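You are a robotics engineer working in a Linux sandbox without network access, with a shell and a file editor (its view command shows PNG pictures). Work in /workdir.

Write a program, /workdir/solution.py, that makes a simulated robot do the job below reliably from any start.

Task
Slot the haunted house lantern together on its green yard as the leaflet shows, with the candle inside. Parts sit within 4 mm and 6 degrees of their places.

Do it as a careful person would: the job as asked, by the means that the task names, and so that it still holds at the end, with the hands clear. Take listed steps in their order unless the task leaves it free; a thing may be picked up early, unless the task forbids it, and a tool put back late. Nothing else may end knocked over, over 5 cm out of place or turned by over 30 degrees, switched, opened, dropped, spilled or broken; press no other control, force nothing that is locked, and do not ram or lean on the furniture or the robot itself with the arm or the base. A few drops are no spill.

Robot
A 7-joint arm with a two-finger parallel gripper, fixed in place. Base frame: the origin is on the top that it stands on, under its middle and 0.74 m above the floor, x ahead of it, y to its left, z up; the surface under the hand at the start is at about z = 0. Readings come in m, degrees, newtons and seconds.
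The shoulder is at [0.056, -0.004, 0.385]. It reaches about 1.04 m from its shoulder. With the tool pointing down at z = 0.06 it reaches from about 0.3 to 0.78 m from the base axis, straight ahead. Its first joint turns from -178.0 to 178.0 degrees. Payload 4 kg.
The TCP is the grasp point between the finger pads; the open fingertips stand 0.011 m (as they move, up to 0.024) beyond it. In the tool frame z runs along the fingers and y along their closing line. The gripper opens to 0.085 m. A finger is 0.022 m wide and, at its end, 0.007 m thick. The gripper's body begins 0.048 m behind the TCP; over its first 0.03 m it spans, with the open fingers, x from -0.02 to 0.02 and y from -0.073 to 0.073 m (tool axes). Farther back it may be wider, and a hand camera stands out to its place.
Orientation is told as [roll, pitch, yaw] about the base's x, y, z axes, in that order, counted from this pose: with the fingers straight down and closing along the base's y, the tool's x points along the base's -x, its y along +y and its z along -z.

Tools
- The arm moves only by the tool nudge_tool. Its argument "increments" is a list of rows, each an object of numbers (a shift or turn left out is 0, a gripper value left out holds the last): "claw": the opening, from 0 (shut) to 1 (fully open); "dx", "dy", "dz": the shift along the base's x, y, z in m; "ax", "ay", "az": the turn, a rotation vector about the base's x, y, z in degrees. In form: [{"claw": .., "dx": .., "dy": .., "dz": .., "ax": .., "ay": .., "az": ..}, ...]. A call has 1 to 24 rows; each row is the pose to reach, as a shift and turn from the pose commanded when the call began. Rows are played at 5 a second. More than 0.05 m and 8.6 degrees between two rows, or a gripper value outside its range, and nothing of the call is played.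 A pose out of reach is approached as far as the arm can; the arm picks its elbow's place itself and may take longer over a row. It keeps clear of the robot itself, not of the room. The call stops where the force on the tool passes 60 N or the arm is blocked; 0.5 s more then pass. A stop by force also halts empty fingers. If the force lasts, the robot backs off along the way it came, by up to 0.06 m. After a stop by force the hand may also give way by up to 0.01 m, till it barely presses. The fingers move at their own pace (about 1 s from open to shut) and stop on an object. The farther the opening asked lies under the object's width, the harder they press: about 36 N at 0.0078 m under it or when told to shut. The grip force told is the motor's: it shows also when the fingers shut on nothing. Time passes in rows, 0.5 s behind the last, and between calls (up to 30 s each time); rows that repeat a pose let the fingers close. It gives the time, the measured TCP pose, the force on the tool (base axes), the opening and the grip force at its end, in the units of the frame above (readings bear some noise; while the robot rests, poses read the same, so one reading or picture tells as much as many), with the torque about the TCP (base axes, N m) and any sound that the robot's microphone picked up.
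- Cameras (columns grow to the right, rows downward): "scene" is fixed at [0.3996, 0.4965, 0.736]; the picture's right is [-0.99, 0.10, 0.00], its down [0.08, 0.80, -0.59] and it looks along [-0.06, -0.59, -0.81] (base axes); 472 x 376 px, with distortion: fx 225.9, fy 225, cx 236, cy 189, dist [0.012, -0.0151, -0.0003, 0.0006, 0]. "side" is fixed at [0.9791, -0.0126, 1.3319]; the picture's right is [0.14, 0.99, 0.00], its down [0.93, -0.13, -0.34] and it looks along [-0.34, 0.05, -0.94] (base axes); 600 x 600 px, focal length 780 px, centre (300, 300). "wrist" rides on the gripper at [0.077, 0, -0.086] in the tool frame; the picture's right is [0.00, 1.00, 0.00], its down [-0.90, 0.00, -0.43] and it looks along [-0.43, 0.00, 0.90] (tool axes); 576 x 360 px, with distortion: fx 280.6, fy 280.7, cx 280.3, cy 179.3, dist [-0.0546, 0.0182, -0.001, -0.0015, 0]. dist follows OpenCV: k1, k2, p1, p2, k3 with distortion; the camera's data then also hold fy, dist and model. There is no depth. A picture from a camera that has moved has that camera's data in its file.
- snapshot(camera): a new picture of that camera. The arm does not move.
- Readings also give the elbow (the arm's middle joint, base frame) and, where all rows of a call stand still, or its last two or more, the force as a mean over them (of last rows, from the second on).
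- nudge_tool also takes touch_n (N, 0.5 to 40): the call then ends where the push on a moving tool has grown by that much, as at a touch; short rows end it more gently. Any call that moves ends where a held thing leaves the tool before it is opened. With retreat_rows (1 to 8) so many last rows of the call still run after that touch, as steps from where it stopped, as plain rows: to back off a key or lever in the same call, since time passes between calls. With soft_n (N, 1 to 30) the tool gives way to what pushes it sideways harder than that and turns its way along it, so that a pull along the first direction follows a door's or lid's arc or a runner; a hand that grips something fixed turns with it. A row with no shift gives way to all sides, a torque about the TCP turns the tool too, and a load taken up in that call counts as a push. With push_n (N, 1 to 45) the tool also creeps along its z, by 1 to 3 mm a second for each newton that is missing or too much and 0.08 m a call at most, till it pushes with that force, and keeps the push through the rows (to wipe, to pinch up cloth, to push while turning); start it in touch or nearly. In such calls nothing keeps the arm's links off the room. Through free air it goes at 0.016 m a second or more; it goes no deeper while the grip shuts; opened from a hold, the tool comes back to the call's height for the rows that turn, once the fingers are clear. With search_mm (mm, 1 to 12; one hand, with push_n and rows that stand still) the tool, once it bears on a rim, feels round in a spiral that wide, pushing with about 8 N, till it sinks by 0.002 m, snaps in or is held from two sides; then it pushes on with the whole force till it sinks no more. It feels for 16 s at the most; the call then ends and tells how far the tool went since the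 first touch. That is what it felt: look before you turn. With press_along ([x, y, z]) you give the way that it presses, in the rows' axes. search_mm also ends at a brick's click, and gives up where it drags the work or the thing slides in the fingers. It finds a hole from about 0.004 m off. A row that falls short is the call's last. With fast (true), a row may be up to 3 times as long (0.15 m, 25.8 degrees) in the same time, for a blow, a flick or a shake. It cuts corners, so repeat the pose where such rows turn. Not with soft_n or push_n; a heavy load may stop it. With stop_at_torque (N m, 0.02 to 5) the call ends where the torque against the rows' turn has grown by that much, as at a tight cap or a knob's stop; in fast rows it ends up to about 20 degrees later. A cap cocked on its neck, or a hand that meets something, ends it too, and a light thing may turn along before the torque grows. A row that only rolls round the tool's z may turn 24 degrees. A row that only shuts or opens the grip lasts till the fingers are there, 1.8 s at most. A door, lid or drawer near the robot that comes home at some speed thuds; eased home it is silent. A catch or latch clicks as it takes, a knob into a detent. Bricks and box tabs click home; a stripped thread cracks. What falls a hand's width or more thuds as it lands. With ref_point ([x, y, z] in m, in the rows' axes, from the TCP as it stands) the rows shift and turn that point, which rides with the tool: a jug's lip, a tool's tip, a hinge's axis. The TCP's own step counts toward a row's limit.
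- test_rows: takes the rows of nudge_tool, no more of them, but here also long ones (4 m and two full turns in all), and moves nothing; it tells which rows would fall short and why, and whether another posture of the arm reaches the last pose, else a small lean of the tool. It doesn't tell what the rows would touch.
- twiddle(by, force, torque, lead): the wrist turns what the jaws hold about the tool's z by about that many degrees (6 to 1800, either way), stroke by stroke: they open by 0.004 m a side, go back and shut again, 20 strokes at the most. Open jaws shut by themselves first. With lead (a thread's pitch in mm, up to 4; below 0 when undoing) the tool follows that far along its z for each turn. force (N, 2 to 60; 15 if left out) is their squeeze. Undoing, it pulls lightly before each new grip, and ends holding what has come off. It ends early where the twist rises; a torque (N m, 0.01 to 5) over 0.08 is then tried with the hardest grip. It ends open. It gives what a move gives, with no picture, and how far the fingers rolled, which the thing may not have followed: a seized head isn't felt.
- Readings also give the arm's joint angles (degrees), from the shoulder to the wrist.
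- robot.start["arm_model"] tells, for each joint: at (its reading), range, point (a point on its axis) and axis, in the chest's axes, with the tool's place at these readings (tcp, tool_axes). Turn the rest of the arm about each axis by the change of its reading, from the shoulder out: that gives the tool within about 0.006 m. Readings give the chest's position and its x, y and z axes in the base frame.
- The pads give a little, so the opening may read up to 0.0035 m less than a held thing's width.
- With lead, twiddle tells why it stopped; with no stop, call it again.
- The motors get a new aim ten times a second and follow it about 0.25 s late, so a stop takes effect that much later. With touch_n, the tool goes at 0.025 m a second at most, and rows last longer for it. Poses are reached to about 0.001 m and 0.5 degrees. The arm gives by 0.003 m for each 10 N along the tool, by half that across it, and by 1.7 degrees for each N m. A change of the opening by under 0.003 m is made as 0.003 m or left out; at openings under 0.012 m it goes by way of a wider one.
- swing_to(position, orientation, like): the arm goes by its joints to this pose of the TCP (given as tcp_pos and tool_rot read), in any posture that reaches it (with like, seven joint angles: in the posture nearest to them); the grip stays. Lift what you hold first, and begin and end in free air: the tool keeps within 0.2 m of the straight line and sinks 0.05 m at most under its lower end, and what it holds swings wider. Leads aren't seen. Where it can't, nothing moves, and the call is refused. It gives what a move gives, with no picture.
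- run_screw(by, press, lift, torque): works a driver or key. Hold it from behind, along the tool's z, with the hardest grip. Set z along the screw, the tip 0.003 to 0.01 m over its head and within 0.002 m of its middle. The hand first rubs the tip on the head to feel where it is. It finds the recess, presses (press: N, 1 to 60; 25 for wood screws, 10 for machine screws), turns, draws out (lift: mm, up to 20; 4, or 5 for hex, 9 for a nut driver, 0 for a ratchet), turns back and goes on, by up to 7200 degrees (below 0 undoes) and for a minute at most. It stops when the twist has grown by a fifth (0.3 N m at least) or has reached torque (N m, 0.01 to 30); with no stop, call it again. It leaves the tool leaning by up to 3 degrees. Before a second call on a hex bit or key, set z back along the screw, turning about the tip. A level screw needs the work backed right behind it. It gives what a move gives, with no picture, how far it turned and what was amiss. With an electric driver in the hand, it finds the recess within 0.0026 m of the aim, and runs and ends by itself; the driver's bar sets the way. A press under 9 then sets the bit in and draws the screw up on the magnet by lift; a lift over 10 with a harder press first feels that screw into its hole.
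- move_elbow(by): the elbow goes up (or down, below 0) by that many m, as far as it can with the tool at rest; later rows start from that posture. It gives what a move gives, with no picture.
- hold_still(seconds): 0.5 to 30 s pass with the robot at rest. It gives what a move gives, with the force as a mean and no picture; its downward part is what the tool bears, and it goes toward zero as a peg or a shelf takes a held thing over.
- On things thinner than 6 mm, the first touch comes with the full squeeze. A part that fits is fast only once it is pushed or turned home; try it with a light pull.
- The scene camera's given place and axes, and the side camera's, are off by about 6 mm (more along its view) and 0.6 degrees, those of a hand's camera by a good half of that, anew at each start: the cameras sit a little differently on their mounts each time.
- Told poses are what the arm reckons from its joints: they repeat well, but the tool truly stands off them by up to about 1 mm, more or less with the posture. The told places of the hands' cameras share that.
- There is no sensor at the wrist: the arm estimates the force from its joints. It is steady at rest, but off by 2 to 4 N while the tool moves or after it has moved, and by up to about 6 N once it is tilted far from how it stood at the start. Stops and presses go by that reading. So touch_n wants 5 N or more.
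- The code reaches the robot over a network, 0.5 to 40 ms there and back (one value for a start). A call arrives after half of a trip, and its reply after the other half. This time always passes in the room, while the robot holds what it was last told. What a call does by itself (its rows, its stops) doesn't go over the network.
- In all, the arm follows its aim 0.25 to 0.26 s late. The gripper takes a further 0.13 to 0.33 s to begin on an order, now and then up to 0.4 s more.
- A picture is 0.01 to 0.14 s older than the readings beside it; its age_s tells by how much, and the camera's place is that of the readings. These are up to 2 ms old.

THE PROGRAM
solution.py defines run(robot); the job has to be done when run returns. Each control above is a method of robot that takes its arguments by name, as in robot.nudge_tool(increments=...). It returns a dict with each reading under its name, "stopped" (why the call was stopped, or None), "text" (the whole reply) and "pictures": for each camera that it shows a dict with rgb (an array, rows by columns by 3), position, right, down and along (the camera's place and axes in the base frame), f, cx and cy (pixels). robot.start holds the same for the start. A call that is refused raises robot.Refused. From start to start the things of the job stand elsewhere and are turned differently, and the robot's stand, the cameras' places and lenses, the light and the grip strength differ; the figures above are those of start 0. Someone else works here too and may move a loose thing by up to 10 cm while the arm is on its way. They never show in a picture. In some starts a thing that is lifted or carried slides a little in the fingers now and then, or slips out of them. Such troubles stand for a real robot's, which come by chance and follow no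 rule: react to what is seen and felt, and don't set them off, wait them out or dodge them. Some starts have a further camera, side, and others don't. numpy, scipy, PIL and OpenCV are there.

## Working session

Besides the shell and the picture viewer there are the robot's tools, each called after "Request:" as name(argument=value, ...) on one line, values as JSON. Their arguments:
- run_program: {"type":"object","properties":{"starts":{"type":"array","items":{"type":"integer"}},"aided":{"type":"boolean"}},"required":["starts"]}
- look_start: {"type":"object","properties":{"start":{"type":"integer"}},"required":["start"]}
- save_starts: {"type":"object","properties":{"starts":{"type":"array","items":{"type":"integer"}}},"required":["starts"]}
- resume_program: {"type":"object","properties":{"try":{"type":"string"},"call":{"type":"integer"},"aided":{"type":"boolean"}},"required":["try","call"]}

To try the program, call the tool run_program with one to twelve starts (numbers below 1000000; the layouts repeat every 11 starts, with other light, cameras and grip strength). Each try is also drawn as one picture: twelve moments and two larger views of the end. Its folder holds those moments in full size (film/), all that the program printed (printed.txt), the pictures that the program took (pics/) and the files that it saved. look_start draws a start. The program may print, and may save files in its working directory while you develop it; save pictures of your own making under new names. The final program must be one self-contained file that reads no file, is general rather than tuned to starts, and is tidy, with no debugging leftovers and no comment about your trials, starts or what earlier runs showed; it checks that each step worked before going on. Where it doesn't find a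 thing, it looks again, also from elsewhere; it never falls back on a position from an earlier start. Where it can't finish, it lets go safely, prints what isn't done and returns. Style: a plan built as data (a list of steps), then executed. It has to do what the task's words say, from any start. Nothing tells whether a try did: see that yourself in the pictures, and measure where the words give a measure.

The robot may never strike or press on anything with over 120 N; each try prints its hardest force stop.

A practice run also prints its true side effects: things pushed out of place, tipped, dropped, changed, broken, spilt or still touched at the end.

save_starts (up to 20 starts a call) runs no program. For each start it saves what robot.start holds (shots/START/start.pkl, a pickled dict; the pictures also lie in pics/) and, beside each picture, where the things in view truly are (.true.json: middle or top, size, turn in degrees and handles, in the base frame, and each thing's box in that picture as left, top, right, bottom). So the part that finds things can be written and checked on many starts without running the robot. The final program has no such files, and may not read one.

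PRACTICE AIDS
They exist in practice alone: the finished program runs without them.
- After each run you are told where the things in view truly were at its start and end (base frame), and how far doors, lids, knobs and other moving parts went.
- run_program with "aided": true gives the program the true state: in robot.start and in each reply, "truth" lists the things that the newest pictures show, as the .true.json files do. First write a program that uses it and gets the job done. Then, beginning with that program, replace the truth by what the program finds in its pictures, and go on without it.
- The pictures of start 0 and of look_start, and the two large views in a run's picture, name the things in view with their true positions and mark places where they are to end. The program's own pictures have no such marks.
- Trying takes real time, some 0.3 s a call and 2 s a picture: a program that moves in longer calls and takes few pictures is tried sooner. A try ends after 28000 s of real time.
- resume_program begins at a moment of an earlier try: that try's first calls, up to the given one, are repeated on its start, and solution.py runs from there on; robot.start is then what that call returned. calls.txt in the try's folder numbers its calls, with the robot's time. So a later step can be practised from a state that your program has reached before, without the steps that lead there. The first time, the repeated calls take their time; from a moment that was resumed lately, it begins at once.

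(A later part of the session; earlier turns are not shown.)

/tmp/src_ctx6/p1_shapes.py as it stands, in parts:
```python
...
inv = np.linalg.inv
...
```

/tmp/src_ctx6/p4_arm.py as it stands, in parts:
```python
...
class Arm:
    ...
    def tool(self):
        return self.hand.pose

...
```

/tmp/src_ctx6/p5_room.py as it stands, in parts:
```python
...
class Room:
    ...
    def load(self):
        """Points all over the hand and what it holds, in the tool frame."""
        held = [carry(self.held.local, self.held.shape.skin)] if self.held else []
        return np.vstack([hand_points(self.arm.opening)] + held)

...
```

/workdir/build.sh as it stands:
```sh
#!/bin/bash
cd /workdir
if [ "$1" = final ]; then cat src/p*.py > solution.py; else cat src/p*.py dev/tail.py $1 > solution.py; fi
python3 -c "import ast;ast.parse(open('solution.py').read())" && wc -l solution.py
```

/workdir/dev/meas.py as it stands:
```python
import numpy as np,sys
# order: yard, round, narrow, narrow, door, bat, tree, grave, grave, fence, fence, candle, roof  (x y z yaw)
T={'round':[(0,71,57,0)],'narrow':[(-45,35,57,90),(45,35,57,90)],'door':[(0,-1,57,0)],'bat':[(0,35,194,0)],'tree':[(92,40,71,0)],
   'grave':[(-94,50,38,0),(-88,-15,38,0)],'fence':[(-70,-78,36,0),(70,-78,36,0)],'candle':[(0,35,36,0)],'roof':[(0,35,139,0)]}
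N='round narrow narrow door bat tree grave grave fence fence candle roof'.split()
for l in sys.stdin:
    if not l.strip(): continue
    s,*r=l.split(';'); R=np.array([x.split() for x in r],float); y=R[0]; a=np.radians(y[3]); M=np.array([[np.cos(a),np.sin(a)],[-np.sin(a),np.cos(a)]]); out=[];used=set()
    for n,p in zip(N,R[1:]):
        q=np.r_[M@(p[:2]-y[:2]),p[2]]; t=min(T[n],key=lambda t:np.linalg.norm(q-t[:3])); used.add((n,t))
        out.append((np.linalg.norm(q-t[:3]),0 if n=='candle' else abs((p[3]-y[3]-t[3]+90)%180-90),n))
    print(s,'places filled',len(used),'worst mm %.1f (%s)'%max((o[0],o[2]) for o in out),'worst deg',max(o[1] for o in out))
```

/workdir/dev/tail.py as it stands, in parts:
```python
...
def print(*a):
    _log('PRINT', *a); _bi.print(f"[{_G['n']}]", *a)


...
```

View /tmp/tr.png

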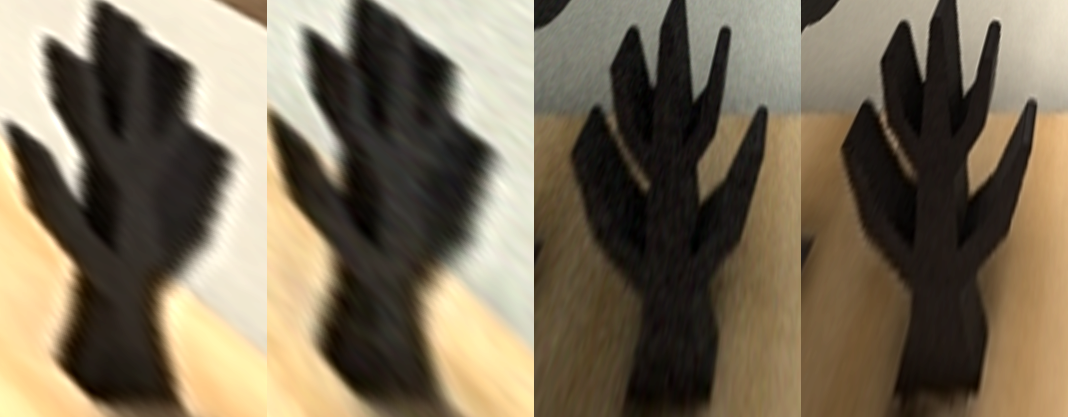

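Request:
run_program(starts=[48211,73012,5519,260447,911,130878,7764,402333,88190,615002,3471,999123], aided=false)

```text
start 48211: the program ran to its end; ended at 559 s after 261 calls; force stops 0; side effects: none; picture: runs/020_start48211/film.png
truly, at the start (base frame, m): lantern yard middle [0.527, 0.037, 0.011], turned 44.0 degrees; round-window wall middle [0.302, -0.079, 0.055], turned 48.0 degrees; narrow wall middle [0.226, -0.165, 0.055], turned 48.0 degrees; narrow wall middle [0.745, 0.279, 0.055], turned 45.0 degrees; door wall middle [0.35, -0.122, 0.055], turned 48.0 degrees; rooftop bat middle [0.398, -0.164, 0.035], turned 48.0 degrees; bare tree middle [0.698, 0.326, 0.069], turned 45.0 degrees; gravestone middle [0.79, 0.233, 0.036], turned 45.0 degrees; gravestone middle [0.322, -0.25, 0.036], turned 48.0 degrees; picket fence middle [0.274, -0.208, 0.034], turned 48.0 degrees; picket fence middle [0.446, -0.207, 0.034], turned 48.0 degrees; battery candle middle [0.737, 0.124, 0.05], turned 45.0 degrees; tower roof middle [0.646, 0.223, 0.06], turned 45.0 degrees; lantern parts board middle [0.338, -0.184, 0.01], turned 48.0 degrees
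truly, at the end (base frame, m): lantern yard middle [0.527, 0.037, 0.011], turned 44.0 degrees; round-window wall middle [0.477, 0.087, 0.057], turned 44.0 degrees; narrow wall middle [0.471, 0.03, 0.057], turned 134.0 degrees; narrow wall middle [0.535, 0.093, 0.057], turned 134.0 degrees; door wall middle [0.528, 0.036, 0.057], turned 44.0 degrees; rooftop bat middle [0.503, 0.062, 0.194], turned 44.0 degrees; bare tree middle [0.565, 0.13, 0.071], turned -136.0 degrees; gravestone middle [0.475, -0.035, 0.038], turned 44.0 degrees; gravestone middle [0.425, 0.007, 0.038], turned 44.0 degrees; picket fence middle [0.632, 0.03, 0.036], turned 45.0 degrees; picket fence middle [0.532, -0.068, 0.036], turned 44.0 degrees; battery candle middle [0.503, 0.061, 0.036], turned 33.0 degrees; tower roof middle [0.503, 0.062, 0.139], turned 45.0 degrees; lantern leaflet middle [0.285, 0.23, 0.133], turned 54.0 degrees; lantern parts board middle [0.338, -0.184, 0.01], turned 48.0 degrees; lantern fittings board middle [0.724, 0.216, 0.01], turned 45.0 degrees
The lantern is built.

start 73012: the program ran to its end; ended at 628 s after 282 calls; force stops 0; side effects: none; picture: runs/020_start73012/film.png
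truly, at the start (base frame, m): lantern yard middle [0.523, 0.014, 0.011], turned 45.0 degrees; round-window wall middle [0.315, -0.085, 0.055], turned 43.0 degrees; narrow wall middle [0.231, -0.163, 0.055], turned 43.0 degrees; narrow wall middle [0.733, 0.268, 0.055], turned 50.0 degrees; door wall middle [0.359, -0.132, 0.055], turned 43.0 degrees; rooftop bat middle [0.402, -0.179, 0.035], turned 43.0 degrees; bare tree middle [0.683, 0.311, 0.069], turned 50.0 degrees; gravestone middle [0.783, 0.227, 0.036], turned 50.0 degrees; gravestone middle [0.318, -0.257, 0.036], turned 43.0 degrees; picket fence middle [0.275, -0.21, 0.034], turned 43.0 degrees; picket fence middle [0.446, -0.226, 0.034], turned 43.0 degrees; battery candle middle [0.741, 0.113, 0.05], turned 50.0 degrees; tower roof middle [0.64, 0.203, 0.06], turned 50.0 degrees; lantern leaflet middle [0.277, 0.22, 0.133], turned 39.0 degrees; lantern fittings board middle [0.719, 0.203, 0.01], turned 50.0 degrees
truly, at the end (base frame, m): lantern yard middle [0.523, 0.014, 0.011], turned 45.0 degrees; round-window wall middle [0.473, 0.065, 0.057], turned 45.0 degrees; narrow wall middle [0.467, 0.007, 0.057], turned 135.0 degrees; narrow wall middle [0.53, 0.071, 0.057], turned 135.0 degrees; door wall middle [0.524, 0.014, 0.057], turned 45.0 degrees; rooftop bat middle [0.499, 0.039, 0.194], turned 45.0 degrees; bare tree middle [0.56, 0.108, 0.071], turned -135.0 degrees; gravestone middle [0.472, -0.058, 0.038], turned 45.0 degrees; gravestone middle [0.422, -0.017, 0.038], turned 45.0 degrees; picket fence middle [0.628, 0.009, 0.036], turned 45.0 degrees; picket fence middle [0.529, -0.09, 0.036], turned 45.0 degrees; battery candle middle [0.499, 0.039, 0.036], turned 46.0 degrees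; tower roof middle [0.499, 0.039, 0.139], turned 46.0 degrees; lantern parts board middle [0.341, -0.193, 0.01], turned 43.0 degrees; lantern leaflet middle [0.277, 0.22, 0.133], turned 39.0 degrees; lantern fittings board middle [0.719, 0.203, 0.01], turned 50.0 degrees
The lantern is built.

start 5519: the program ran to its end; ended at 701 s after 331 calls; force stops 0; side effects: none; picture: runs/020_start5519/film.png
truly, at the start (base frame, m): lantern yard middle [0.513, 0.036, 0.011], turned 56.0 degrees; round-window wall middle [0.298, -0.075, 0.055], turned 41.0 degrees; narrow wall middle [0.211, -0.15, 0.055], turned 41.0 degrees; narrow wall middle [0.745, 0.279, 0.055], turned 45.0 degrees; door wall middle [0.34, -0.123, 0.055], turned 41.0 degrees; rooftop bat middle [0.382, -0.171, 0.035], turned 41.0 degrees; bare tree middle [0.698, 0.326, 0.069], turned 45.0 degrees; gravestone middle [0.79, 0.233, 0.036], turned 45.0 degrees; gravestone middle [0.296, -0.247, 0.036], turned 41.0 degrees; picket fence middle [0.254, -0.198, 0.034], turned 41.0 degrees; picket fence middle [0.424, -0.219, 0.034], turned 41.0 degrees; battery candle middle [0.737, 0.124, 0.05], turned 45.0 degrees; tower roof middle [0.646, 0.223, 0.06], turned 45.0 degrees; lantern leaflet middle [0.322, 0.285, 0.133], turned 58.0 degrees
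truly, at the end (base frame, m): lantern yard middle [0.513, 0.036, 0.011], turned 56.0 degrees; round-window wall middle [0.454, 0.075, 0.057], turned 56.0 degrees; narrow wall middle [0.459, 0.018, 0.057], turned -34.0 degrees; narrow wall middle [0.509, 0.092, 0.057], turned 146.0 degrees; door wall middle [0.514, 0.035, 0.057], turned 56.0 degrees; rooftop bat middle [0.484, 0.056, 0.194], turned 56.0 degrees; bare tree middle [0.532, 0.135, 0.071], turned -124.0 degrees; gravestone middle [0.477, -0.046, 0.038], turned 56.0 degrees; gravestone middle [0.42, -0.015, 0.038], turned 56.0 degrees; picket fence middle [0.617, 0.051, 0.036], turned 56.0 degrees; picket fence middle [0.54, -0.066, 0.036], turned 56.0 degrees; battery candle middle [0.485, 0.055, 0.036], turned 64.0 degrees; tower roof middle [0.484, 0.056, 0.139], turned 57.0 degrees; lantern parts board middle [0.321, -0.183, 0.01], turned 41.0 degrees; lantern leaflet middle [0.322, 0.285, 0.133], turned 58.0 degrees; lantern fittings board middle [0.724, 0.216, 0.01], turned 45.0 degrees
The lantern is built.

start 260447: the program ran to its end; ended at 802 s after 381 calls; force stops 0; side effects: none; picture: runs/020_start260447/film.png
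truly, at the start (base frame, m): lantern yard middle [0.488, 0.067, 0.011], turned 46.0 degrees; round-window wall middle [0.273, -0.036, 0.055], turned 44.0 degrees; narrow wall middle [0.19, -0.115, 0.055], turned 44.0 degrees; narrow wall middle [0.709, 0.315, 0.055], turned 45.0 degrees; door wall middle [0.317, -0.082, 0.055], turned 44.0 degrees; rooftop bat middle [0.361, -0.128, 0.035], turned 44.0 degrees; bare tree middle [0.662, 0.361, 0.069], turned 45.0 degrees; gravestone middle [0.755, 0.269, 0.036], turned 45.0 degrees; gravestone middle [0.278, -0.208, 0.036], turned 44.0 degrees; picket fence middle [0.234, -0.162, 0.034], turned 44.0 degrees; picket fence middle [0.405, -0.174, 0.034], turned 44.0 degrees; battery candle middle [0.702, 0.159, 0.05], turned 45.0 degrees; tower roof middle [0.61, 0.258, 0.06], turned 45.0 degrees; lantern fittings board middle [0.689, 0.251, 0.01], turned 45.0 degrees; lantern parts board middle [0.3, -0.143, 0.01], turned 44.0 degrees; lantern leaflet middle [0.256, 0.297, 0.133], turned 56.0 degrees
truly, at the end (base frame, m): lantern yard middle [0.488, 0.067, 0.011], turned 46.0 degrees; round-window wall middle [0.437, 0.116, 0.057], turned 46.0 degrees; narrow wall middle [0.432, 0.058, 0.057], turned -44.0 degrees; narrow wall middle [0.494, 0.123, 0.057], turned 136.0 degrees; door wall middle [0.489, 0.066, 0.057], turned 46.0 degrees; rooftop bat middle [0.463, 0.09, 0.194], turned 47.0 degrees; bare tree middle [0.523, 0.161, 0.071], turned -134.0 degrees; gravestone middle [0.438, -0.007, 0.038], turned 46.0 degrees; gravestone middle [0.387, 0.034, 0.038], turned 46.0 degrees; picket fence middle [0.593, 0.063, 0.036], turned 46.0 degrees; picket fence middle [0.496, -0.038, 0.036], turned 46.0 degrees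; battery candle middle [0.464, 0.091, 0.036], turned 36.0 degrees; tower roof middle [0.463, 0.09, 0.139], turned 47.0 degrees; lantern parts board middle [0.3, -0.143, 0.01], turned 44.0 degrees; lantern leaflet middle [0.256, 0.297, 0.133], turned 56.0 degrees; lantern fittings board middle [0.689, 0.251, 0.01], turned 45.0 degrees
The lantern is built.

start 911: the program ran to its end; ended at 606 s after 271 calls; force stops 0; side effects: none; picture: runs/020_start911/film.png
truly, at the start (base frame, m): lantern yard middle [0.527, 0.037, 0.011], turned 44.0 degrees; round-window wall middle [0.302, -0.079, 0.055], turned 48.0 degrees; narrow wall middle [0.226, -0.165, 0.055], turned 48.0 degrees; narrow wall middle [0.745, 0.279, 0.055], turned 45.0 degrees; door wall middle [0.35, -0.122, 0.055], turned 48.0 degrees; rooftop bat middle [0.398, -0.164, 0.035], turned 48.0 degrees; bare tree middle [0.698, 0.326, 0.069], turned 45.0 degrees; gravestone middle [0.79, 0.233, 0.036], turned 45.0 degrees; gravestone middle [0.322, -0.25, 0.036], turned 48.0 degrees; picket fence middle [0.274, -0.208, 0.034], turned 48.0 degrees; picket fence middle [0.446, -0.207, 0.034], turned 48.0 degrees; battery candle middle [0.737, 0.124, 0.05], turned 45.0 degrees; tower roof middle [0.646, 0.223, 0.06], turned 45.0 degrees; lantern leaflet middle [0.285, 0.23, 0.133], turned 54.0 degrees
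truly, at the end (base frame, m): lantern yard middle [0.527, 0.037, 0.011], turned 44.0 degrees; round-window wall middle [0.478, 0.088, 0.057], turned 44.0 degrees; narrow wall middle [0.47, 0.03, 0.057], turned 135.0 degrees; narrow wall middle [0.535, 0.093, 0.057], turned 134.0 degrees; door wall middle [0.528, 0.036, 0.057], turned 44.0 degrees; rooftop bat middle [0.503, 0.062, 0.194], turned 44.0 degrees; bare tree middle [0.565, 0.129, 0.071], turned -136.0 degrees; gravestone middle [0.475, -0.036, 0.038], turned 44.0 degrees; gravestone middle [0.425, 0.007, 0.038], turned 44.0 degrees; picket fence middle [0.632, 0.03, 0.036], turned 44.0 degrees; picket fence middle [0.532, -0.068, 0.036], turned 44.0 degrees; battery candle middle [0.503, 0.062, 0.036], turned 44.0 degrees; tower roof middle [0.503, 0.062, 0.139], turned 45.0 degrees; lantern parts board middle [0.338, -0.184, 0.01], turned 48.0 degrees; lantern leaflet middle [0.285, 0.23, 0.133], turned 54.0 degrees; lantern fittings board middle [0.724, 0.216, 0.01], turned 45.0 degrees
The lantern is built.

start 130878: the program ran to its end; ended at 562 s after 259 calls; force stops 0; side effects: none; picture: runs/020_start130878/film.png
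truly, at the start (base frame, m): lantern yard middle [0.488, 0.067, 0.011], turned 46.0 degrees; round-window wall middle [0.273, -0.036, 0.055], turned 44.0 degrees; narrow wall middle [0.19, -0.115, 0.055], turned 44.0 degrees; narrow wall middle [0.709, 0.315, 0.055], turned 45.0 degrees; door wall middle [0.317, -0.082, 0.055], turned 44.0 degrees; rooftop bat middle [0.361, -0.128, 0.035], turned 44.0 degrees; bare tree middle [0.662, 0.361, 0.069], turned 45.0 degrees; gravestone middle [0.755, 0.269, 0.036], turned 45.0 degrees; gravestone middle [0.278, -0.208, 0.036], turned 44.0 degrees; picket fence middle [0.234, -0.162, 0.034], turned 44.0 degrees; picket fence middle [0.405, -0.174, 0.034], turned 44.0 degrees; battery candle middle [0.702, 0.159, 0.05], turned 45.0 degrees; tower roof middle [0.61, 0.258, 0.06], turned 45.0 degrees; lantern leaflet middle [0.256, 0.297, 0.133], turned 56.0 degrees; lantern fittings board middle [0.689, 0.251, 0.01], turned 45.0 degrees
truly, at the end (base frame, m): lantern yard middle [0.488, 0.067, 0.011], turned 46.0 degrees; round-window wall middle [0.437, 0.116, 0.057], turned 46.0 degrees; narrow wall middle [0.432, 0.059, 0.057], turned -43.0 degrees; narrow wall middle [0.494, 0.124, 0.057], turned 136.0 degrees; door wall middle [0.489, 0.066, 0.057], turned 46.0 degrees; rooftop bat middle [0.464, 0.091, 0.194], turned 46.0 degrees; bare tree middle [0.523, 0.161, 0.071], turned -134.0 degrees; gravestone middle [0.438, -0.007, 0.038], turned 46.0 degrees; gravestone middle [0.388, 0.034, 0.038], turned 46.0 degrees; picket fence middle [0.593, 0.064, 0.036], turned 47.0 degrees; picket fence middle [0.496, -0.038, 0.036], turned 46.0 degrees; battery candle middle [0.464, 0.091, 0.036], turned 46.0 degrees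; tower roof middle [0.464, 0.091, 0.139], turned 47.0 degrees; lantern parts board middle [0.3, -0.143, 0.01], turned 44.0 degrees; lantern leaflet middle [0.256, 0.297, 0.133], turned 56.0 degrees; lantern fittings board middle [0.689, 0.251, 0.01], turned 45.0 degrees
The lantern is built.

start 7764: the program ran to its end; ended at 626 s after 286 calls; force stops 0; side effects: none; picture: runs/020_start7764/film.png
truly, at the start (base frame, m): lantern yard middle [0.527, 0.037, 0.011], turned 44.0 degrees; round-window wall middle [0.302, -0.079, 0.055], turned 48.0 degrees; narrow wall middle [0.226, -0.165, 0.055], turned 48.0 degrees; narrow wall middle [0.745, 0.279, 0.055], turned 45.0 degrees; door wall middle [0.35, -0.122, 0.055], turned 48.0 degrees; rooftop bat middle [0.398, -0.164, 0.035], turned 48.0 degrees; bare tree middle [0.698, 0.326, 0.069], turned 45.0 degrees; gravestone middle [0.79, 0.233, 0.036], turned 45.0 degrees; gravestone middle [0.322, -0.25, 0.036], turned 48.0 degrees; picket fence middle [0.274, -0.208, 0.034], turned 48.0 degrees; picket fence middle [0.446, -0.207, 0.034], turned 48.0 degrees; battery candle middle [0.737, 0.124, 0.05], turned 45.0 degrees; tower roof middle [0.646, 0.223, 0.06], turned 45.0 degrees; lantern parts board middle [0.338, -0.184, 0.01], turned 48.0 degrees
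truly, at the end (base frame, m): lantern yard middle [0.527, 0.037, 0.011], turned 44.0 degrees; round-window wall middle [0.478, 0.087, 0.057], turned 44.0 degrees; narrow wall middle [0.471, 0.03, 0.057], turned 135.0 degrees; narrow wall middle [0.535, 0.093, 0.057], turned 134.0 degrees; door wall middle [0.528, 0.035, 0.057], turned 44.0 degrees; rooftop bat middle [0.503, 0.061, 0.194], turned 45.0 degrees; bare tree middle [0.565, 0.129, 0.071], turned -136.0 degrees; gravestone middle [0.475, -0.036, 0.038], turned 45.0 degrees; gravestone middle [0.425, 0.007, 0.038], turned 44.0 degrees; picket fence middle [0.632, 0.03, 0.036], turned 45.0 degrees; picket fence middle [0.532, -0.069, 0.036], turned 44.0 degrees; battery candle middle [0.503, 0.061, 0.036], turned 44.0 degrees; tower roof middle [0.503, 0.061, 0.139], turned 45.0 degrees; lantern parts board middle [0.338, -0.184, 0.01], turned 48.0 degrees; lantern leaflet middle [0.285, 0.23, 0.133], turned 54.0 degrees; lantern fittings board middle [0.724, 0.216, 0.01], turned 45.0 degrees
The lantern is built.

start 402333: the program ran to its end; ended at 658 s after 302 calls; force stops 0; side effects: none; picture: runs/020_start402333/film.png
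truly, at the start (base frame, m): lantern yard middle [0.513, 0.036, 0.011], turned 56.0 degrees; round-window wall middle [0.298, -0.075, 0.055], turned 41.0 degrees; narrow wall middle [0.211, -0.15, 0.055], turned 41.0 degrees; narrow wall middle [0.745, 0.279, 0.055], turned 45.0 degrees; door wall middle [0.34, -0.123, 0.055], turned 41.0 degrees; rooftop bat middle [0.382, -0.171, 0.035], turned 41.0 degrees; bare tree middle [0.698, 0.326, 0.069], turned 45.0 degrees; gravestone middle [0.791, 0.233, 0.036], turned 45.0 degrees; gravestone middle [0.296, -0.247, 0.036], turned 41.0 degrees; picket fence middle [0.254, -0.198, 0.034], turned 41.0 degrees; picket fence middle [0.424, -0.219, 0.034], turned 41.0 degrees; battery candle middle [0.738, 0.124, 0.05], turned 45.0 degrees; tower roof middle [0.646, 0.223, 0.06], turned 45.0 degrees; lantern leaflet middle [0.322, 0.285, 0.133], turned 58.0 degrees
truly, at the end (base frame, m): lantern yard middle [0.513, 0.036, 0.011], turned 56.0 degrees; round-window wall middle [0.455, 0.075, 0.057], turned 56.0 degrees; narrow wall middle [0.459, 0.017, 0.057], turned -34.0 degrees; narrow wall middle [0.51, 0.092, 0.057], turned 146.0 degrees; door wall middle [0.514, 0.035, 0.057], turned 56.0 degrees; rooftop bat middle [0.485, 0.055, 0.194], turned 56.0 degrees; bare tree middle [0.531, 0.134, 0.071], turned -124.0 degrees; gravestone middle [0.477, -0.046, 0.038], turned 56.0 degrees; gravestone middle [0.42, -0.015, 0.038], turned 56.0 degrees; picket fence middle [0.617, 0.05, 0.036], turned 56.0 degrees; picket fence middle [0.539, -0.066, 0.036], turned 56.0 degrees; battery candle middle [0.484, 0.054, 0.036], turned 56.0 degrees; tower roof middle [0.485, 0.055, 0.139], turned 57.0 degrees; lantern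 parts board middle [0.321, -0.183, 0.01], turned 41.0 degrees; lantern leaflet middle [0.322, 0.285, 0.133], turned 58.0 degrees; lantern fittings board middle [0.724, 0.216, 0.01], turned 45.0 degrees
The lantern is built.

start 88190: the program ran to its end; ended at 581 s after 264 calls; force stops 0; side effects: none; picture: runs/020_start88190/film.png
truly, at the start (base frame, m): lantern yard middle [0.476, -0.033, 0.011], turned 50.0 degrees; round-window wall middle [0.247, -0.106, 0.055], turned 44.0 degrees; narrow wall middle [0.165, -0.186, 0.055], turned 44.0 degrees; narrow wall middle [0.705, 0.237, 0.055], turned 48.0 degrees; door wall middle [0.292, -0.152, 0.055], turned 44.0 degrees; rooftop bat middle [0.337, -0.197, 0.035], turned 44.0 degrees; bare tree middle [0.656, 0.281, 0.069], turned 48.0 degrees; gravestone middle [0.754, 0.194, 0.036], turned 48.0 degrees; gravestone middle [0.254, -0.278, 0.036], turned 44.0 degrees; picket fence middle [0.21, -0.232, 0.034], turned 44.0 degrees; picket fence middle [0.381, -0.243, 0.034], turned 44.0 degrees; battery candle middle [0.707, 0.082, 0.05], turned 48.0 degrees; tower roof middle [0.609, 0.175, 0.06], turned 48.0 degrees; lantern leaflet middle [0.276, 0.244, 0.133], turned 36.0 degrees; lantern fittings board middle [0.688, 0.173, 0.01], turned 48.0 degrees
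truly, at the end (base frame, m): lantern yard middle [0.476, -0.033, 0.011], turned 50.0 degrees; round-window wall middle [0.422, 0.013, 0.057], turned 49.0 degrees; narrow wall middle [0.42, -0.045, 0.057], turned 140.0 degrees; narrow wall middle [0.478, 0.024, 0.057], turned 140.0 degrees; door wall middle [0.477, -0.034, 0.057], turned 49.0 degrees; rooftop bat middle [0.45, -0.01, 0.194], turned 50.0 degrees; bare tree middle [0.505, 0.063, 0.071], turned -130.0 degrees; gravestone middle [0.43, -0.11, 0.038], turned 49.0 degrees; gravestone middle [0.377, -0.072, 0.038], turned 49.0 degrees; picket fence middle [0.581, -0.03, 0.036], turned 50.0 degrees; picket fence middle [0.49, -0.137, 0.036], turned 50.0 degrees; battery candle middle [0.45, -0.01, 0.036], turned 50.0 degrees; tower roof middle [0.45, -0.01, 0.139], turned 50.0 degrees; lantern parts board middle [0.276, -0.213, 0.01], turned 44.0 degrees; lantern leaflet middle [0.276, 0.244, 0.133], turned 36.0 degrees; lantern fittings board middle [0.688, 0.173, 0.01], turned 48.0 degrees
The lantern is built.

start 615002: the program ran to its end; ended at 598 s after 266 calls; force stops 0; side effects: none; picture: runs/020_start615002/film.png
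truly, at the start (base frame, m): lantern yard middle [0.476, -0.033, 0.011], turned 50.0 degrees; round-window wall middle [0.247, -0.106, 0.055], turned 44.0 degrees; narrow wall middle [0.165, -0.186, 0.055], turned 44.0 degrees; narrow wall middle [0.705, 0.237, 0.055], turned 48.0 degrees; door wall middle [0.292, -0.152, 0.055], turned 44.0 degrees; rooftop bat middle [0.337, -0.197, 0.035], turned 44.0 degrees; bare tree middle [0.656, 0.281, 0.069], turned 48.0 degrees; gravestone middle [0.754, 0.194, 0.036], turned 48.0 degrees; gravestone middle [0.254, -0.278, 0.036], turned 44.0 degrees; picket fence middle [0.21, -0.232, 0.034], turned 44.0 degrees; picket fence middle [0.381, -0.243, 0.034], turned 44.0 degrees; battery candle middle [0.707, 0.082, 0.05], turned 48.0 degrees; tower roof middle [0.609, 0.175, 0.06], turned 48.0 degrees; lantern leaflet middle [0.276, 0.244, 0.133], turned 36.0 degrees; lantern fittings board middle [0.688, 0.173, 0.01], turned 48.0 degrees
truly, at the end (base frame, m): lantern yard middle [0.476, -0.033, 0.011], turned 50.0 degrees; round-window wall middle [0.422, 0.013, 0.057], turned 50.0 degrees; narrow wall middle [0.42, -0.044, 0.057], turned 140.0 degrees; narrow wall middle [0.478, 0.024, 0.057], turned 139.0 degrees; door wall middle [0.477, -0.033, 0.057], turned 50.0 degrees; rooftop bat middle [0.448, -0.01, 0.194], turned 50.0 degrees; bare tree middle [0.505, 0.063, 0.071], turned -130.0 degrees; gravestone middle [0.43, -0.109, 0.038], turned 50.0 degrees; gravestone middle [0.377, -0.072, 0.038], turned 50.0 degrees; picket fence middle [0.581, -0.03, 0.036], turned 50.0 degrees; picket fence middle [0.49, -0.137, 0.036], turned 50.0 degrees; battery candle middle [0.449, -0.01, 0.036], turned 50.0 degrees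; tower roof middle [0.449, -0.01, 0.139], turned 50.0 degrees; lantern parts board middle [0.276, -0.213, 0.01], turned 44.0 degrees; lantern leaflet middle [0.276, 0.244, 0.133], turned 36.0 degrees; lantern fittings board middle [0.688, 0.173, 0.01], turned 48.0 degrees
The lantern is built.

start 3471: the program ran to its end; ended at 572 s after 258 calls; force stops 0; side effects: none; picture: runs/020_start3471/film.png
truly, at the start (base frame, m): lantern yard middle [0.526, 0.034, 0.011], turned 51.0 degrees; round-window wall middle [0.302, -0.056, 0.055], turned 46.0 degrees; narrow wall middle [0.222, -0.139, 0.055], turned 46.0 degrees; narrow wall middle [0.745, 0.279, 0.055], turned 45.0 degrees; door wall middle [0.348, -0.1, 0.055], turned 46.0 degrees; rooftop bat middle [0.394, -0.144, 0.035], turned 46.0 degrees; bare tree middle [0.698, 0.326, 0.069], turned 45.0 degrees; gravestone middle [0.79, 0.233, 0.036], turned 45.0 degrees; gravestone middle [0.315, -0.227, 0.036], turned 46.0 degrees; picket fence middle [0.268, -0.183, 0.034], turned 46.0 degrees; picket fence middle [0.44, -0.188, 0.034], turned 46.0 degrees; battery candle middle [0.737, 0.124, 0.05], turned 45.0 degrees; tower roof middle [0.646, 0.223, 0.06], turned 45.0 degrees; lantern leaflet middle [0.278, 0.234, 0.133], turned 43.0 degrees; lantern parts board middle [0.334, -0.162, 0.01], turned 46.0 degrees
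truly, at the end (base frame, m): lantern yard middle [0.526, 0.034, 0.011], turned 51.0 degrees; round-window wall middle [0.471, 0.078, 0.057], turned 51.0 degrees; narrow wall middle [0.471, 0.02, 0.057], turned -39.0 degrees; narrow wall middle [0.527, 0.09, 0.057], turned 141.0 degrees; door wall middle [0.527, 0.033, 0.057], turned 52.0 degrees; rooftop bat middle [0.5, 0.055, 0.194], turned 52.0 degrees; bare tree middle [0.553, 0.131, 0.071], turned -129.0 degrees; gravestone middle [0.483, -0.045, 0.038], turned 52.0 degrees; gravestone middle [0.429, -0.009, 0.038], turned 51.0 degrees; picket fence middle [0.631, 0.04, 0.036], turned 52.0 degrees; picket fence middle [0.544, -0.07, 0.036], turned 52.0 degrees; battery candle middle [0.5, 0.055, 0.036], turned 52.0 degrees; tower roof middle [0.5, 0.055, 0.139], turned 52.0 degrees; lantern parts board middle [0.334, -0.162, 0.01], turned 46.0 degrees; lantern leaflet middle [0.278, 0.234, 0.133], turned 43.0 degrees; lantern fittings board middle [0.724, 0.216, 0.01], turned 45.0 degrees
The lantern is built.

start 999123: the program ran to its end; ended at 570 s after 262 calls; force stops 0; side effects: none; picture: runs/020_start999123/film.png
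truly, at the start (base frame, m): lantern yard middle [0.362, 0.313, 0.011], turned 86.0 degrees; round-window wall middle [0.296, 0.1, 0.055], turned 91.0 degrees; narrow wall middle [0.299, -0.015, 0.055], turned 91.0 degrees; narrow wall middle [0.383, 0.666, 0.055], turned 91.0 degrees; door wall middle [0.36, 0.101, 0.055], turned 91.0 degrees; rooftop bat middle [0.424, 0.102, 0.035], turned 91.0 degrees; bare tree middle [0.317, 0.665, 0.069], turned 91.0 degrees; gravestone middle [0.448, 0.666, 0.036], turned 91.0 degrees; gravestone middle [0.427, -0.013, 0.036], turned 91.0 degrees; picket fence middle [0.363, -0.014, 0.034], turned 91.0 degrees; picket fence middle [0.488, 0.104, 0.034], turned 91.0 degrees; battery candle middle [0.49, 0.552, 0.05], turned 91.0 degrees; tower roof middle [0.355, 0.555, 0.06], turned 91.0 degrees; lantern leaflet middle [0.09, 0.364, 0.133], turned 96.0 degrees; lantern fittings board middle [0.415, 0.606, 0.01], turned 91.0 degrees
truly, at the end (base frame, m): lantern yard middle [0.362, 0.313, 0.011], turned 86.0 degrees; round-window wall middle [0.291, 0.318, 0.057], turned 86.0 degrees; narrow wall middle [0.324, 0.27, 0.057], turned 176.0 degrees; narrow wall middle [0.33, 0.36, 0.057], turned 177.0 degrees; door wall middle [0.363, 0.313, 0.057], turned 86.0 degrees; rooftop bat middle [0.327, 0.315, 0.194], turned 86.0 degrees; bare tree middle [0.328, 0.408, 0.071], turned -94.0 degrees; gravestone middle [0.371, 0.224, 0.038], turned 86.0 degrees; gravestone middle [0.306, 0.223, 0.038], turned 86.0 degrees; picket fence middle [0.444, 0.378, 0.036], turned 87.0 degrees; picket fence middle [0.435, 0.238, 0.036], turned 86.0 degrees; battery candle middle [0.327, 0.316, 0.036], turned 86.0 degrees; tower roof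 middle [0.327, 0.315, 0.139], turned 87.0 degrees; lantern leaflet middle [0.09, 0.364, 0.133], turned 96.0 degrees; lantern parts board middle [0.394, 0.047, 0.01], turned 91.0 degrees
The lantern is built.
```

```bash
cd /workdir; python3 dev/meas.py <<'EOF'
48211;527 37 11 44;477 87 57 44;471 30 57 134;535 93 57 134;528 36 57 44;503 62 194 44;565 130 71 -136;475 -35 38 44;425 7 38 44;632 30 36 45;532 -68 36 44;503 61 36 33;503 62 139 45
73012;523 14 11 45;473 65 57 45;467 7 57 135;530 71 57 135;524 14 57 45;499 39 194 45;560 108 71 -135;472 -58 38 45;422 -17 38 45;628 9 36 45;529 -90 36 45;499 39 36 46;499 39 139 46
5519;513 36 11 56;454 75 57 56;459 18 57 -34;509 92 57 146;514 35 57 56;484 56 194 56;532 135 71 -124;477 -46 38 56;420 -15 38 56;617 51 36 56;540 -66 36 56;485 55 36 64;484 56 139 57
260447;488 67 11 46;437 116 57 46;432 58 57 -44;494 123 57 136;489 66 57 46;463 90 194 47;523 161 71 -134;438 -7 38 46;387 34 38 46;593 63 36 46;496 -38 36 46;464 91 36 36;463 90 139 47
911;527 37 11 44;478 88 57 44;470 30 57 135;535 93 57 134;528 36 57 44;503 62 194 44;565 129 71 -136;475 -36 38 44;425 7 38 44;632 30 36 44;532 -68 36 44;503 62 36 44;503 62 139 45
130878;488 67 11 46;437 116 57 46;432 59 57 -43;494 124 57 136;489 66 57 46;464 91 194 46;523 161 71 -134;438 -7 38 46;388 34 38 46;593 64 36 47;496 -38 36 46;464 91 36 46;464 91 139 47
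7764;527 37 11 44;478 87 57 44;471 30 57 135;535 93 57 134;528 35 57 44;503 61 194 45;565 129 71 -136;475 -36 38 45;425 7 38 44;632 30 36 45;532 -69 36 44;503 61 36 44;503 61 139 45
402333;513 36 11 56;455 75 57 56;459 17 57 -34;510 92 57 146;514 35 57 56;485 55 194 56;531 134 71 -124;477 -46 38 56;420 -15 38 56;617 50 36 56;539 -66 36 56;484 54 36 56;485 55 139 57
88190;476 -33 11 50;422 13 57 49;420 -45 57 140;478 24 57 140;477 -34 57 49;450 -10 194 50;505 63 71 -130;430 -110 38 49;377 -72 38 49;581 -30 36 50;490 -137 36 50;450 -10 36 50;450 -10 139 50
615002;476 -33 11 50;422 13 57 50;420 -44 57 140;478 24 57 139;477 -33 57 50;448 -10 194 50;505 63 71 -130;430 -109 38 50;377 -72 38 50;581 -30 36 50;490 -137 36 50;449 -10 36 50;449 -10 139 50
3471;526 34 11 51;471 78 57 51;471 20 57 -39;527 90 57 141;527 33 57 52;500 55 194 52;553 131 71 -129;483 -45 38 52;429 -9 38 51;631 40 36 52;544 -70 36 52;500 55 36 52;500 55 139 52
999123;362 313 11 86;291 318 57 86;324 270 57 176;330 360 57 177;363 313 57 86;327 315 194 86;328 408 71 -94;371 224 38 86;306 223 38 86;444 378 36 87;435 238 36 86;327 316 36 86;327 315 139 87
EOF
cat runs/019_*/printed.txt runs/020_*/printed.txt | sort | uniq -c; cat runs/020_start260447/pics/$(ls runs/020_start260447/pics | grep wrist.json | sed -n 20p) | tr -d ' \n' | cut -c1-700; echo; cut -d' ' -f4- runs/020_start260447/calls.txt | sort | uniq -c
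```

```text
48211 places filled 12 worst mm 1.3 (round) worst deg 1.0
73012 places filled 12 worst mm 1.0 (grave) worst deg 1.0
5519 places filled 12 worst mm 1.5 (fence) worst deg 1.0
260447 places filled 12 worst mm 1.3 (roof) worst deg 1.0
911 places filled 12 worst mm 1.4 (grave) worst deg 1.0
130878 places filled 12 worst mm 1.3 (grave) worst deg 1.0
7764 places filled 12 worst mm 1.7 (fence) worst deg 1.0
402333 places filled 12 worst mm 1.6 (candle) worst deg 1.0
88190 places filled 12 worst mm 1.0 (roof) worst deg 1.0
615002 places filled 12 worst mm 1.4 (grave) worst deg 1.0
3471 places filled 12 worst mm 1.7 (grave) worst deg 1.0
999123 places filled 12 worst mm 0.9 (fence) worst deg 1.0
     23 The lantern is built.
{"position":[0.6186,0.1021,0.1481],"right":[0.0253,-0.9997,-0.0011],"down":[-0.9002,-0.0232,0.4349],"along":[-0.4348,-0.01,-0.9005],"f":280.6,"cx":280.3,"cy":179.3,"fy":280.7,"dist":[-0.0546,0.0182,-0.001,-0.0015,0],"model":"radial","age_s":0.101}

    284 nudge_tool
     96 snapshot
      1 swing_to
```

View /workdir/runs/020_start260447/film.png

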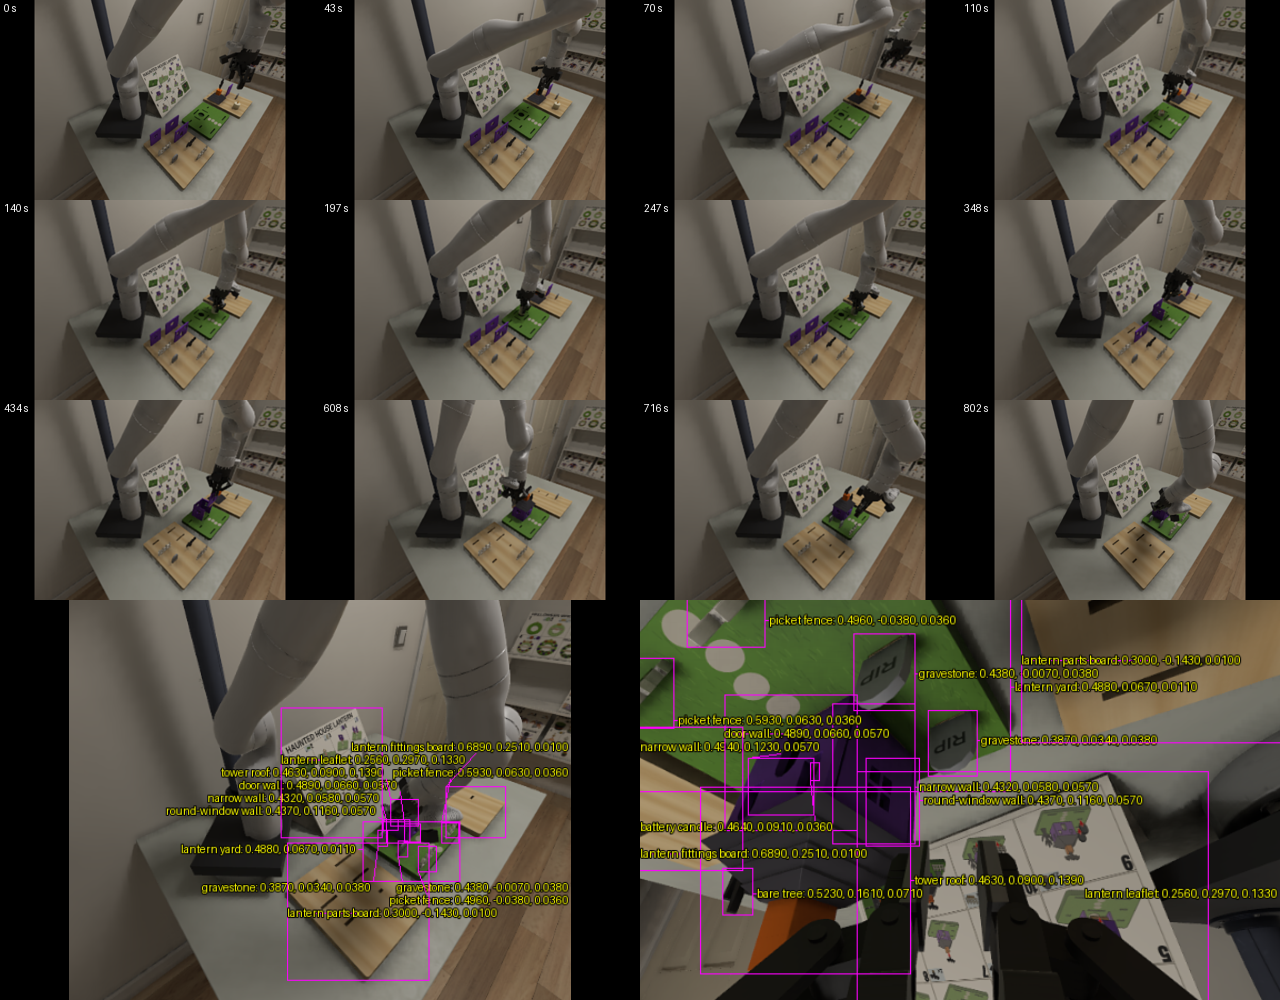

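```bash
cd /workdir; cat > dev/ends.py <<'EOF'
import glob,json,sys,numpy as np
for d in sorted(glob.glob('/workdir/runs/'+sys.argv[1])):
    f=sorted(glob.glob(d+'/pics/*_wrist.json'))[-1]; j=json.load(open(f)); R=np.array([j['right'],j['down'],j['along']]).T
    Rt=np.array([[0,1,0],[-.9,0,-.43],[-.43,0,.9]]).T; tool=R@np.linalg.inv(Rt); tcp=np.array(j['position'])-tool@[.077,0,-.086]
    print(d.split('start')[1],int(1000*tcp[2]),end='; ')
EOF
python3 dev/ends.py '0[12][90]_start*' | tr ';' '\n' | tail -24 | tr '\n' ';'; echo
python3 - <<'EOF'
import glob,json,cv2,numpy as np
d='/workdir/runs/020_start260447'; T=[l.split() for l in open(d+'/calls.txt')]; snaps=[(int(t[0]),float(t[1])) for t in T if t[3]=='snapshot']
fs=sorted(glob.glob(d+'/pics/*.png')); fs=[f for f in fs if '/000_' not in f]; tiles=[]
print(len(fs),len(snaps))
for f,(c,t) in zip(fs,snaps):
    if 60<t<275 and 'wrist' in f:
        im=cv2.resize(cv2.imread(f)[60:,140:420],(210,225),interpolation=cv2.INTER_AREA); cv2.putText(im,f'{c} {t:.0f}s',(3,14),0,.5,(0,255,255),1); tiles.append(im)
print(len(tiles)); tiles+= [0*tiles[0]]*(-len(tiles)%7)
cv2.imwrite('/tmp/c.png',np.vstack([np.hstack(tiles[i:i+7]) for i in range(0,len(tiles),7)]))
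EOF
```

```text
 26 296; 27 299; 28 295; 29 303; 30 183; 31 298; 32 299; 33 300; 34 301; 35 301; 36 301; 130878 296; 260447 161; 3471 303; 402333 297; 48211 305; 5519 179; 615002 297; 73012 175; 7764 160; 88190 297; 911 175; 999123 303; 
96 96
27
```

View /tmp/c.png

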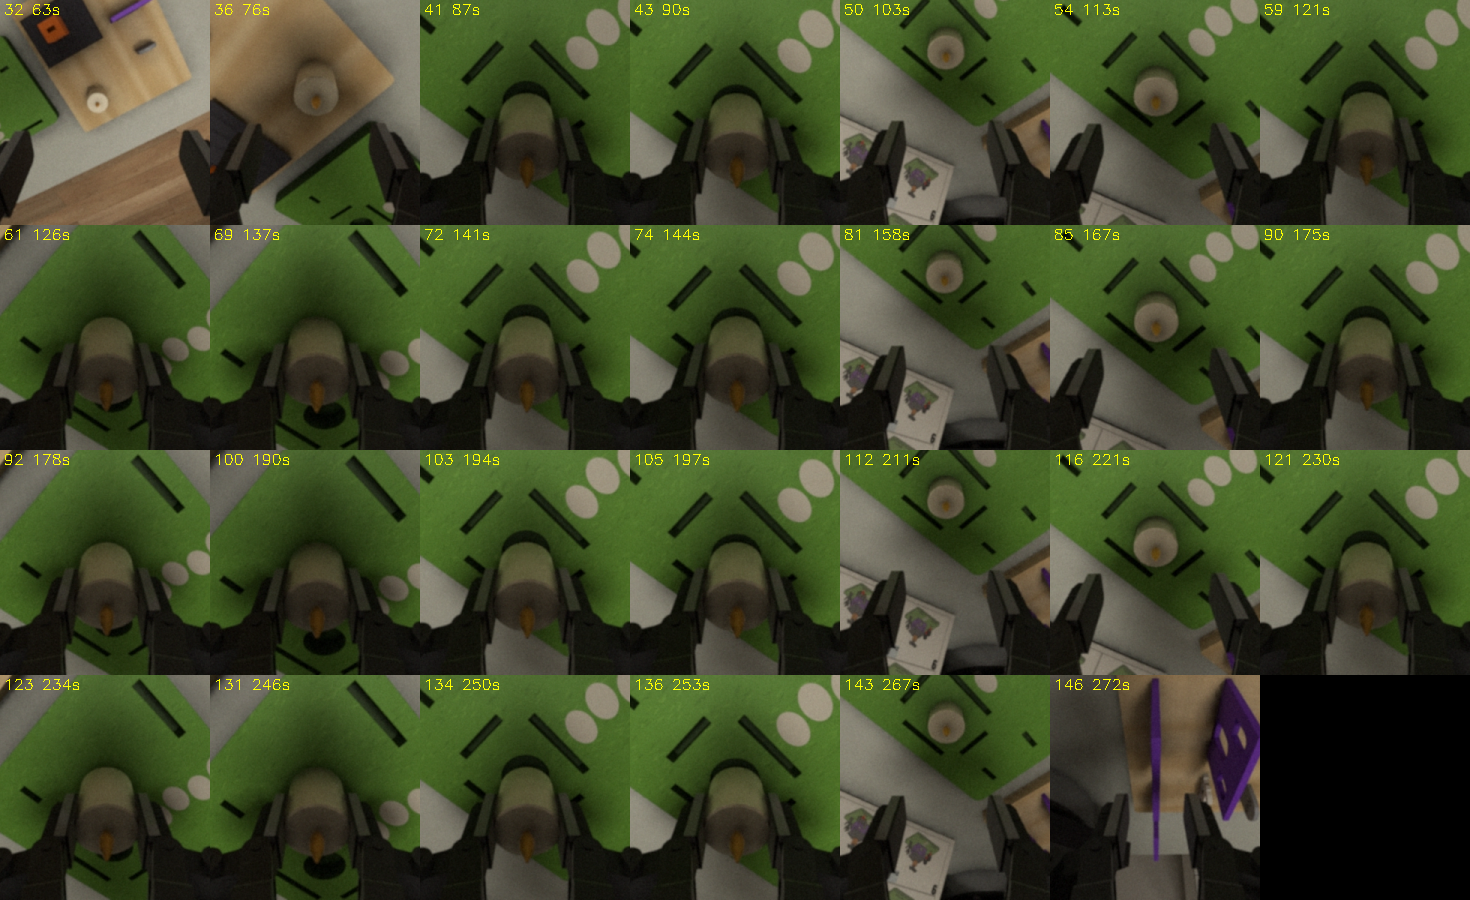

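```bash
cd /workdir; cp solution.py /tmp/solution_23of23.py; cp solution.py dev/solution_23of23.py; ./build.sh
```

```text
1783 solution.py
```

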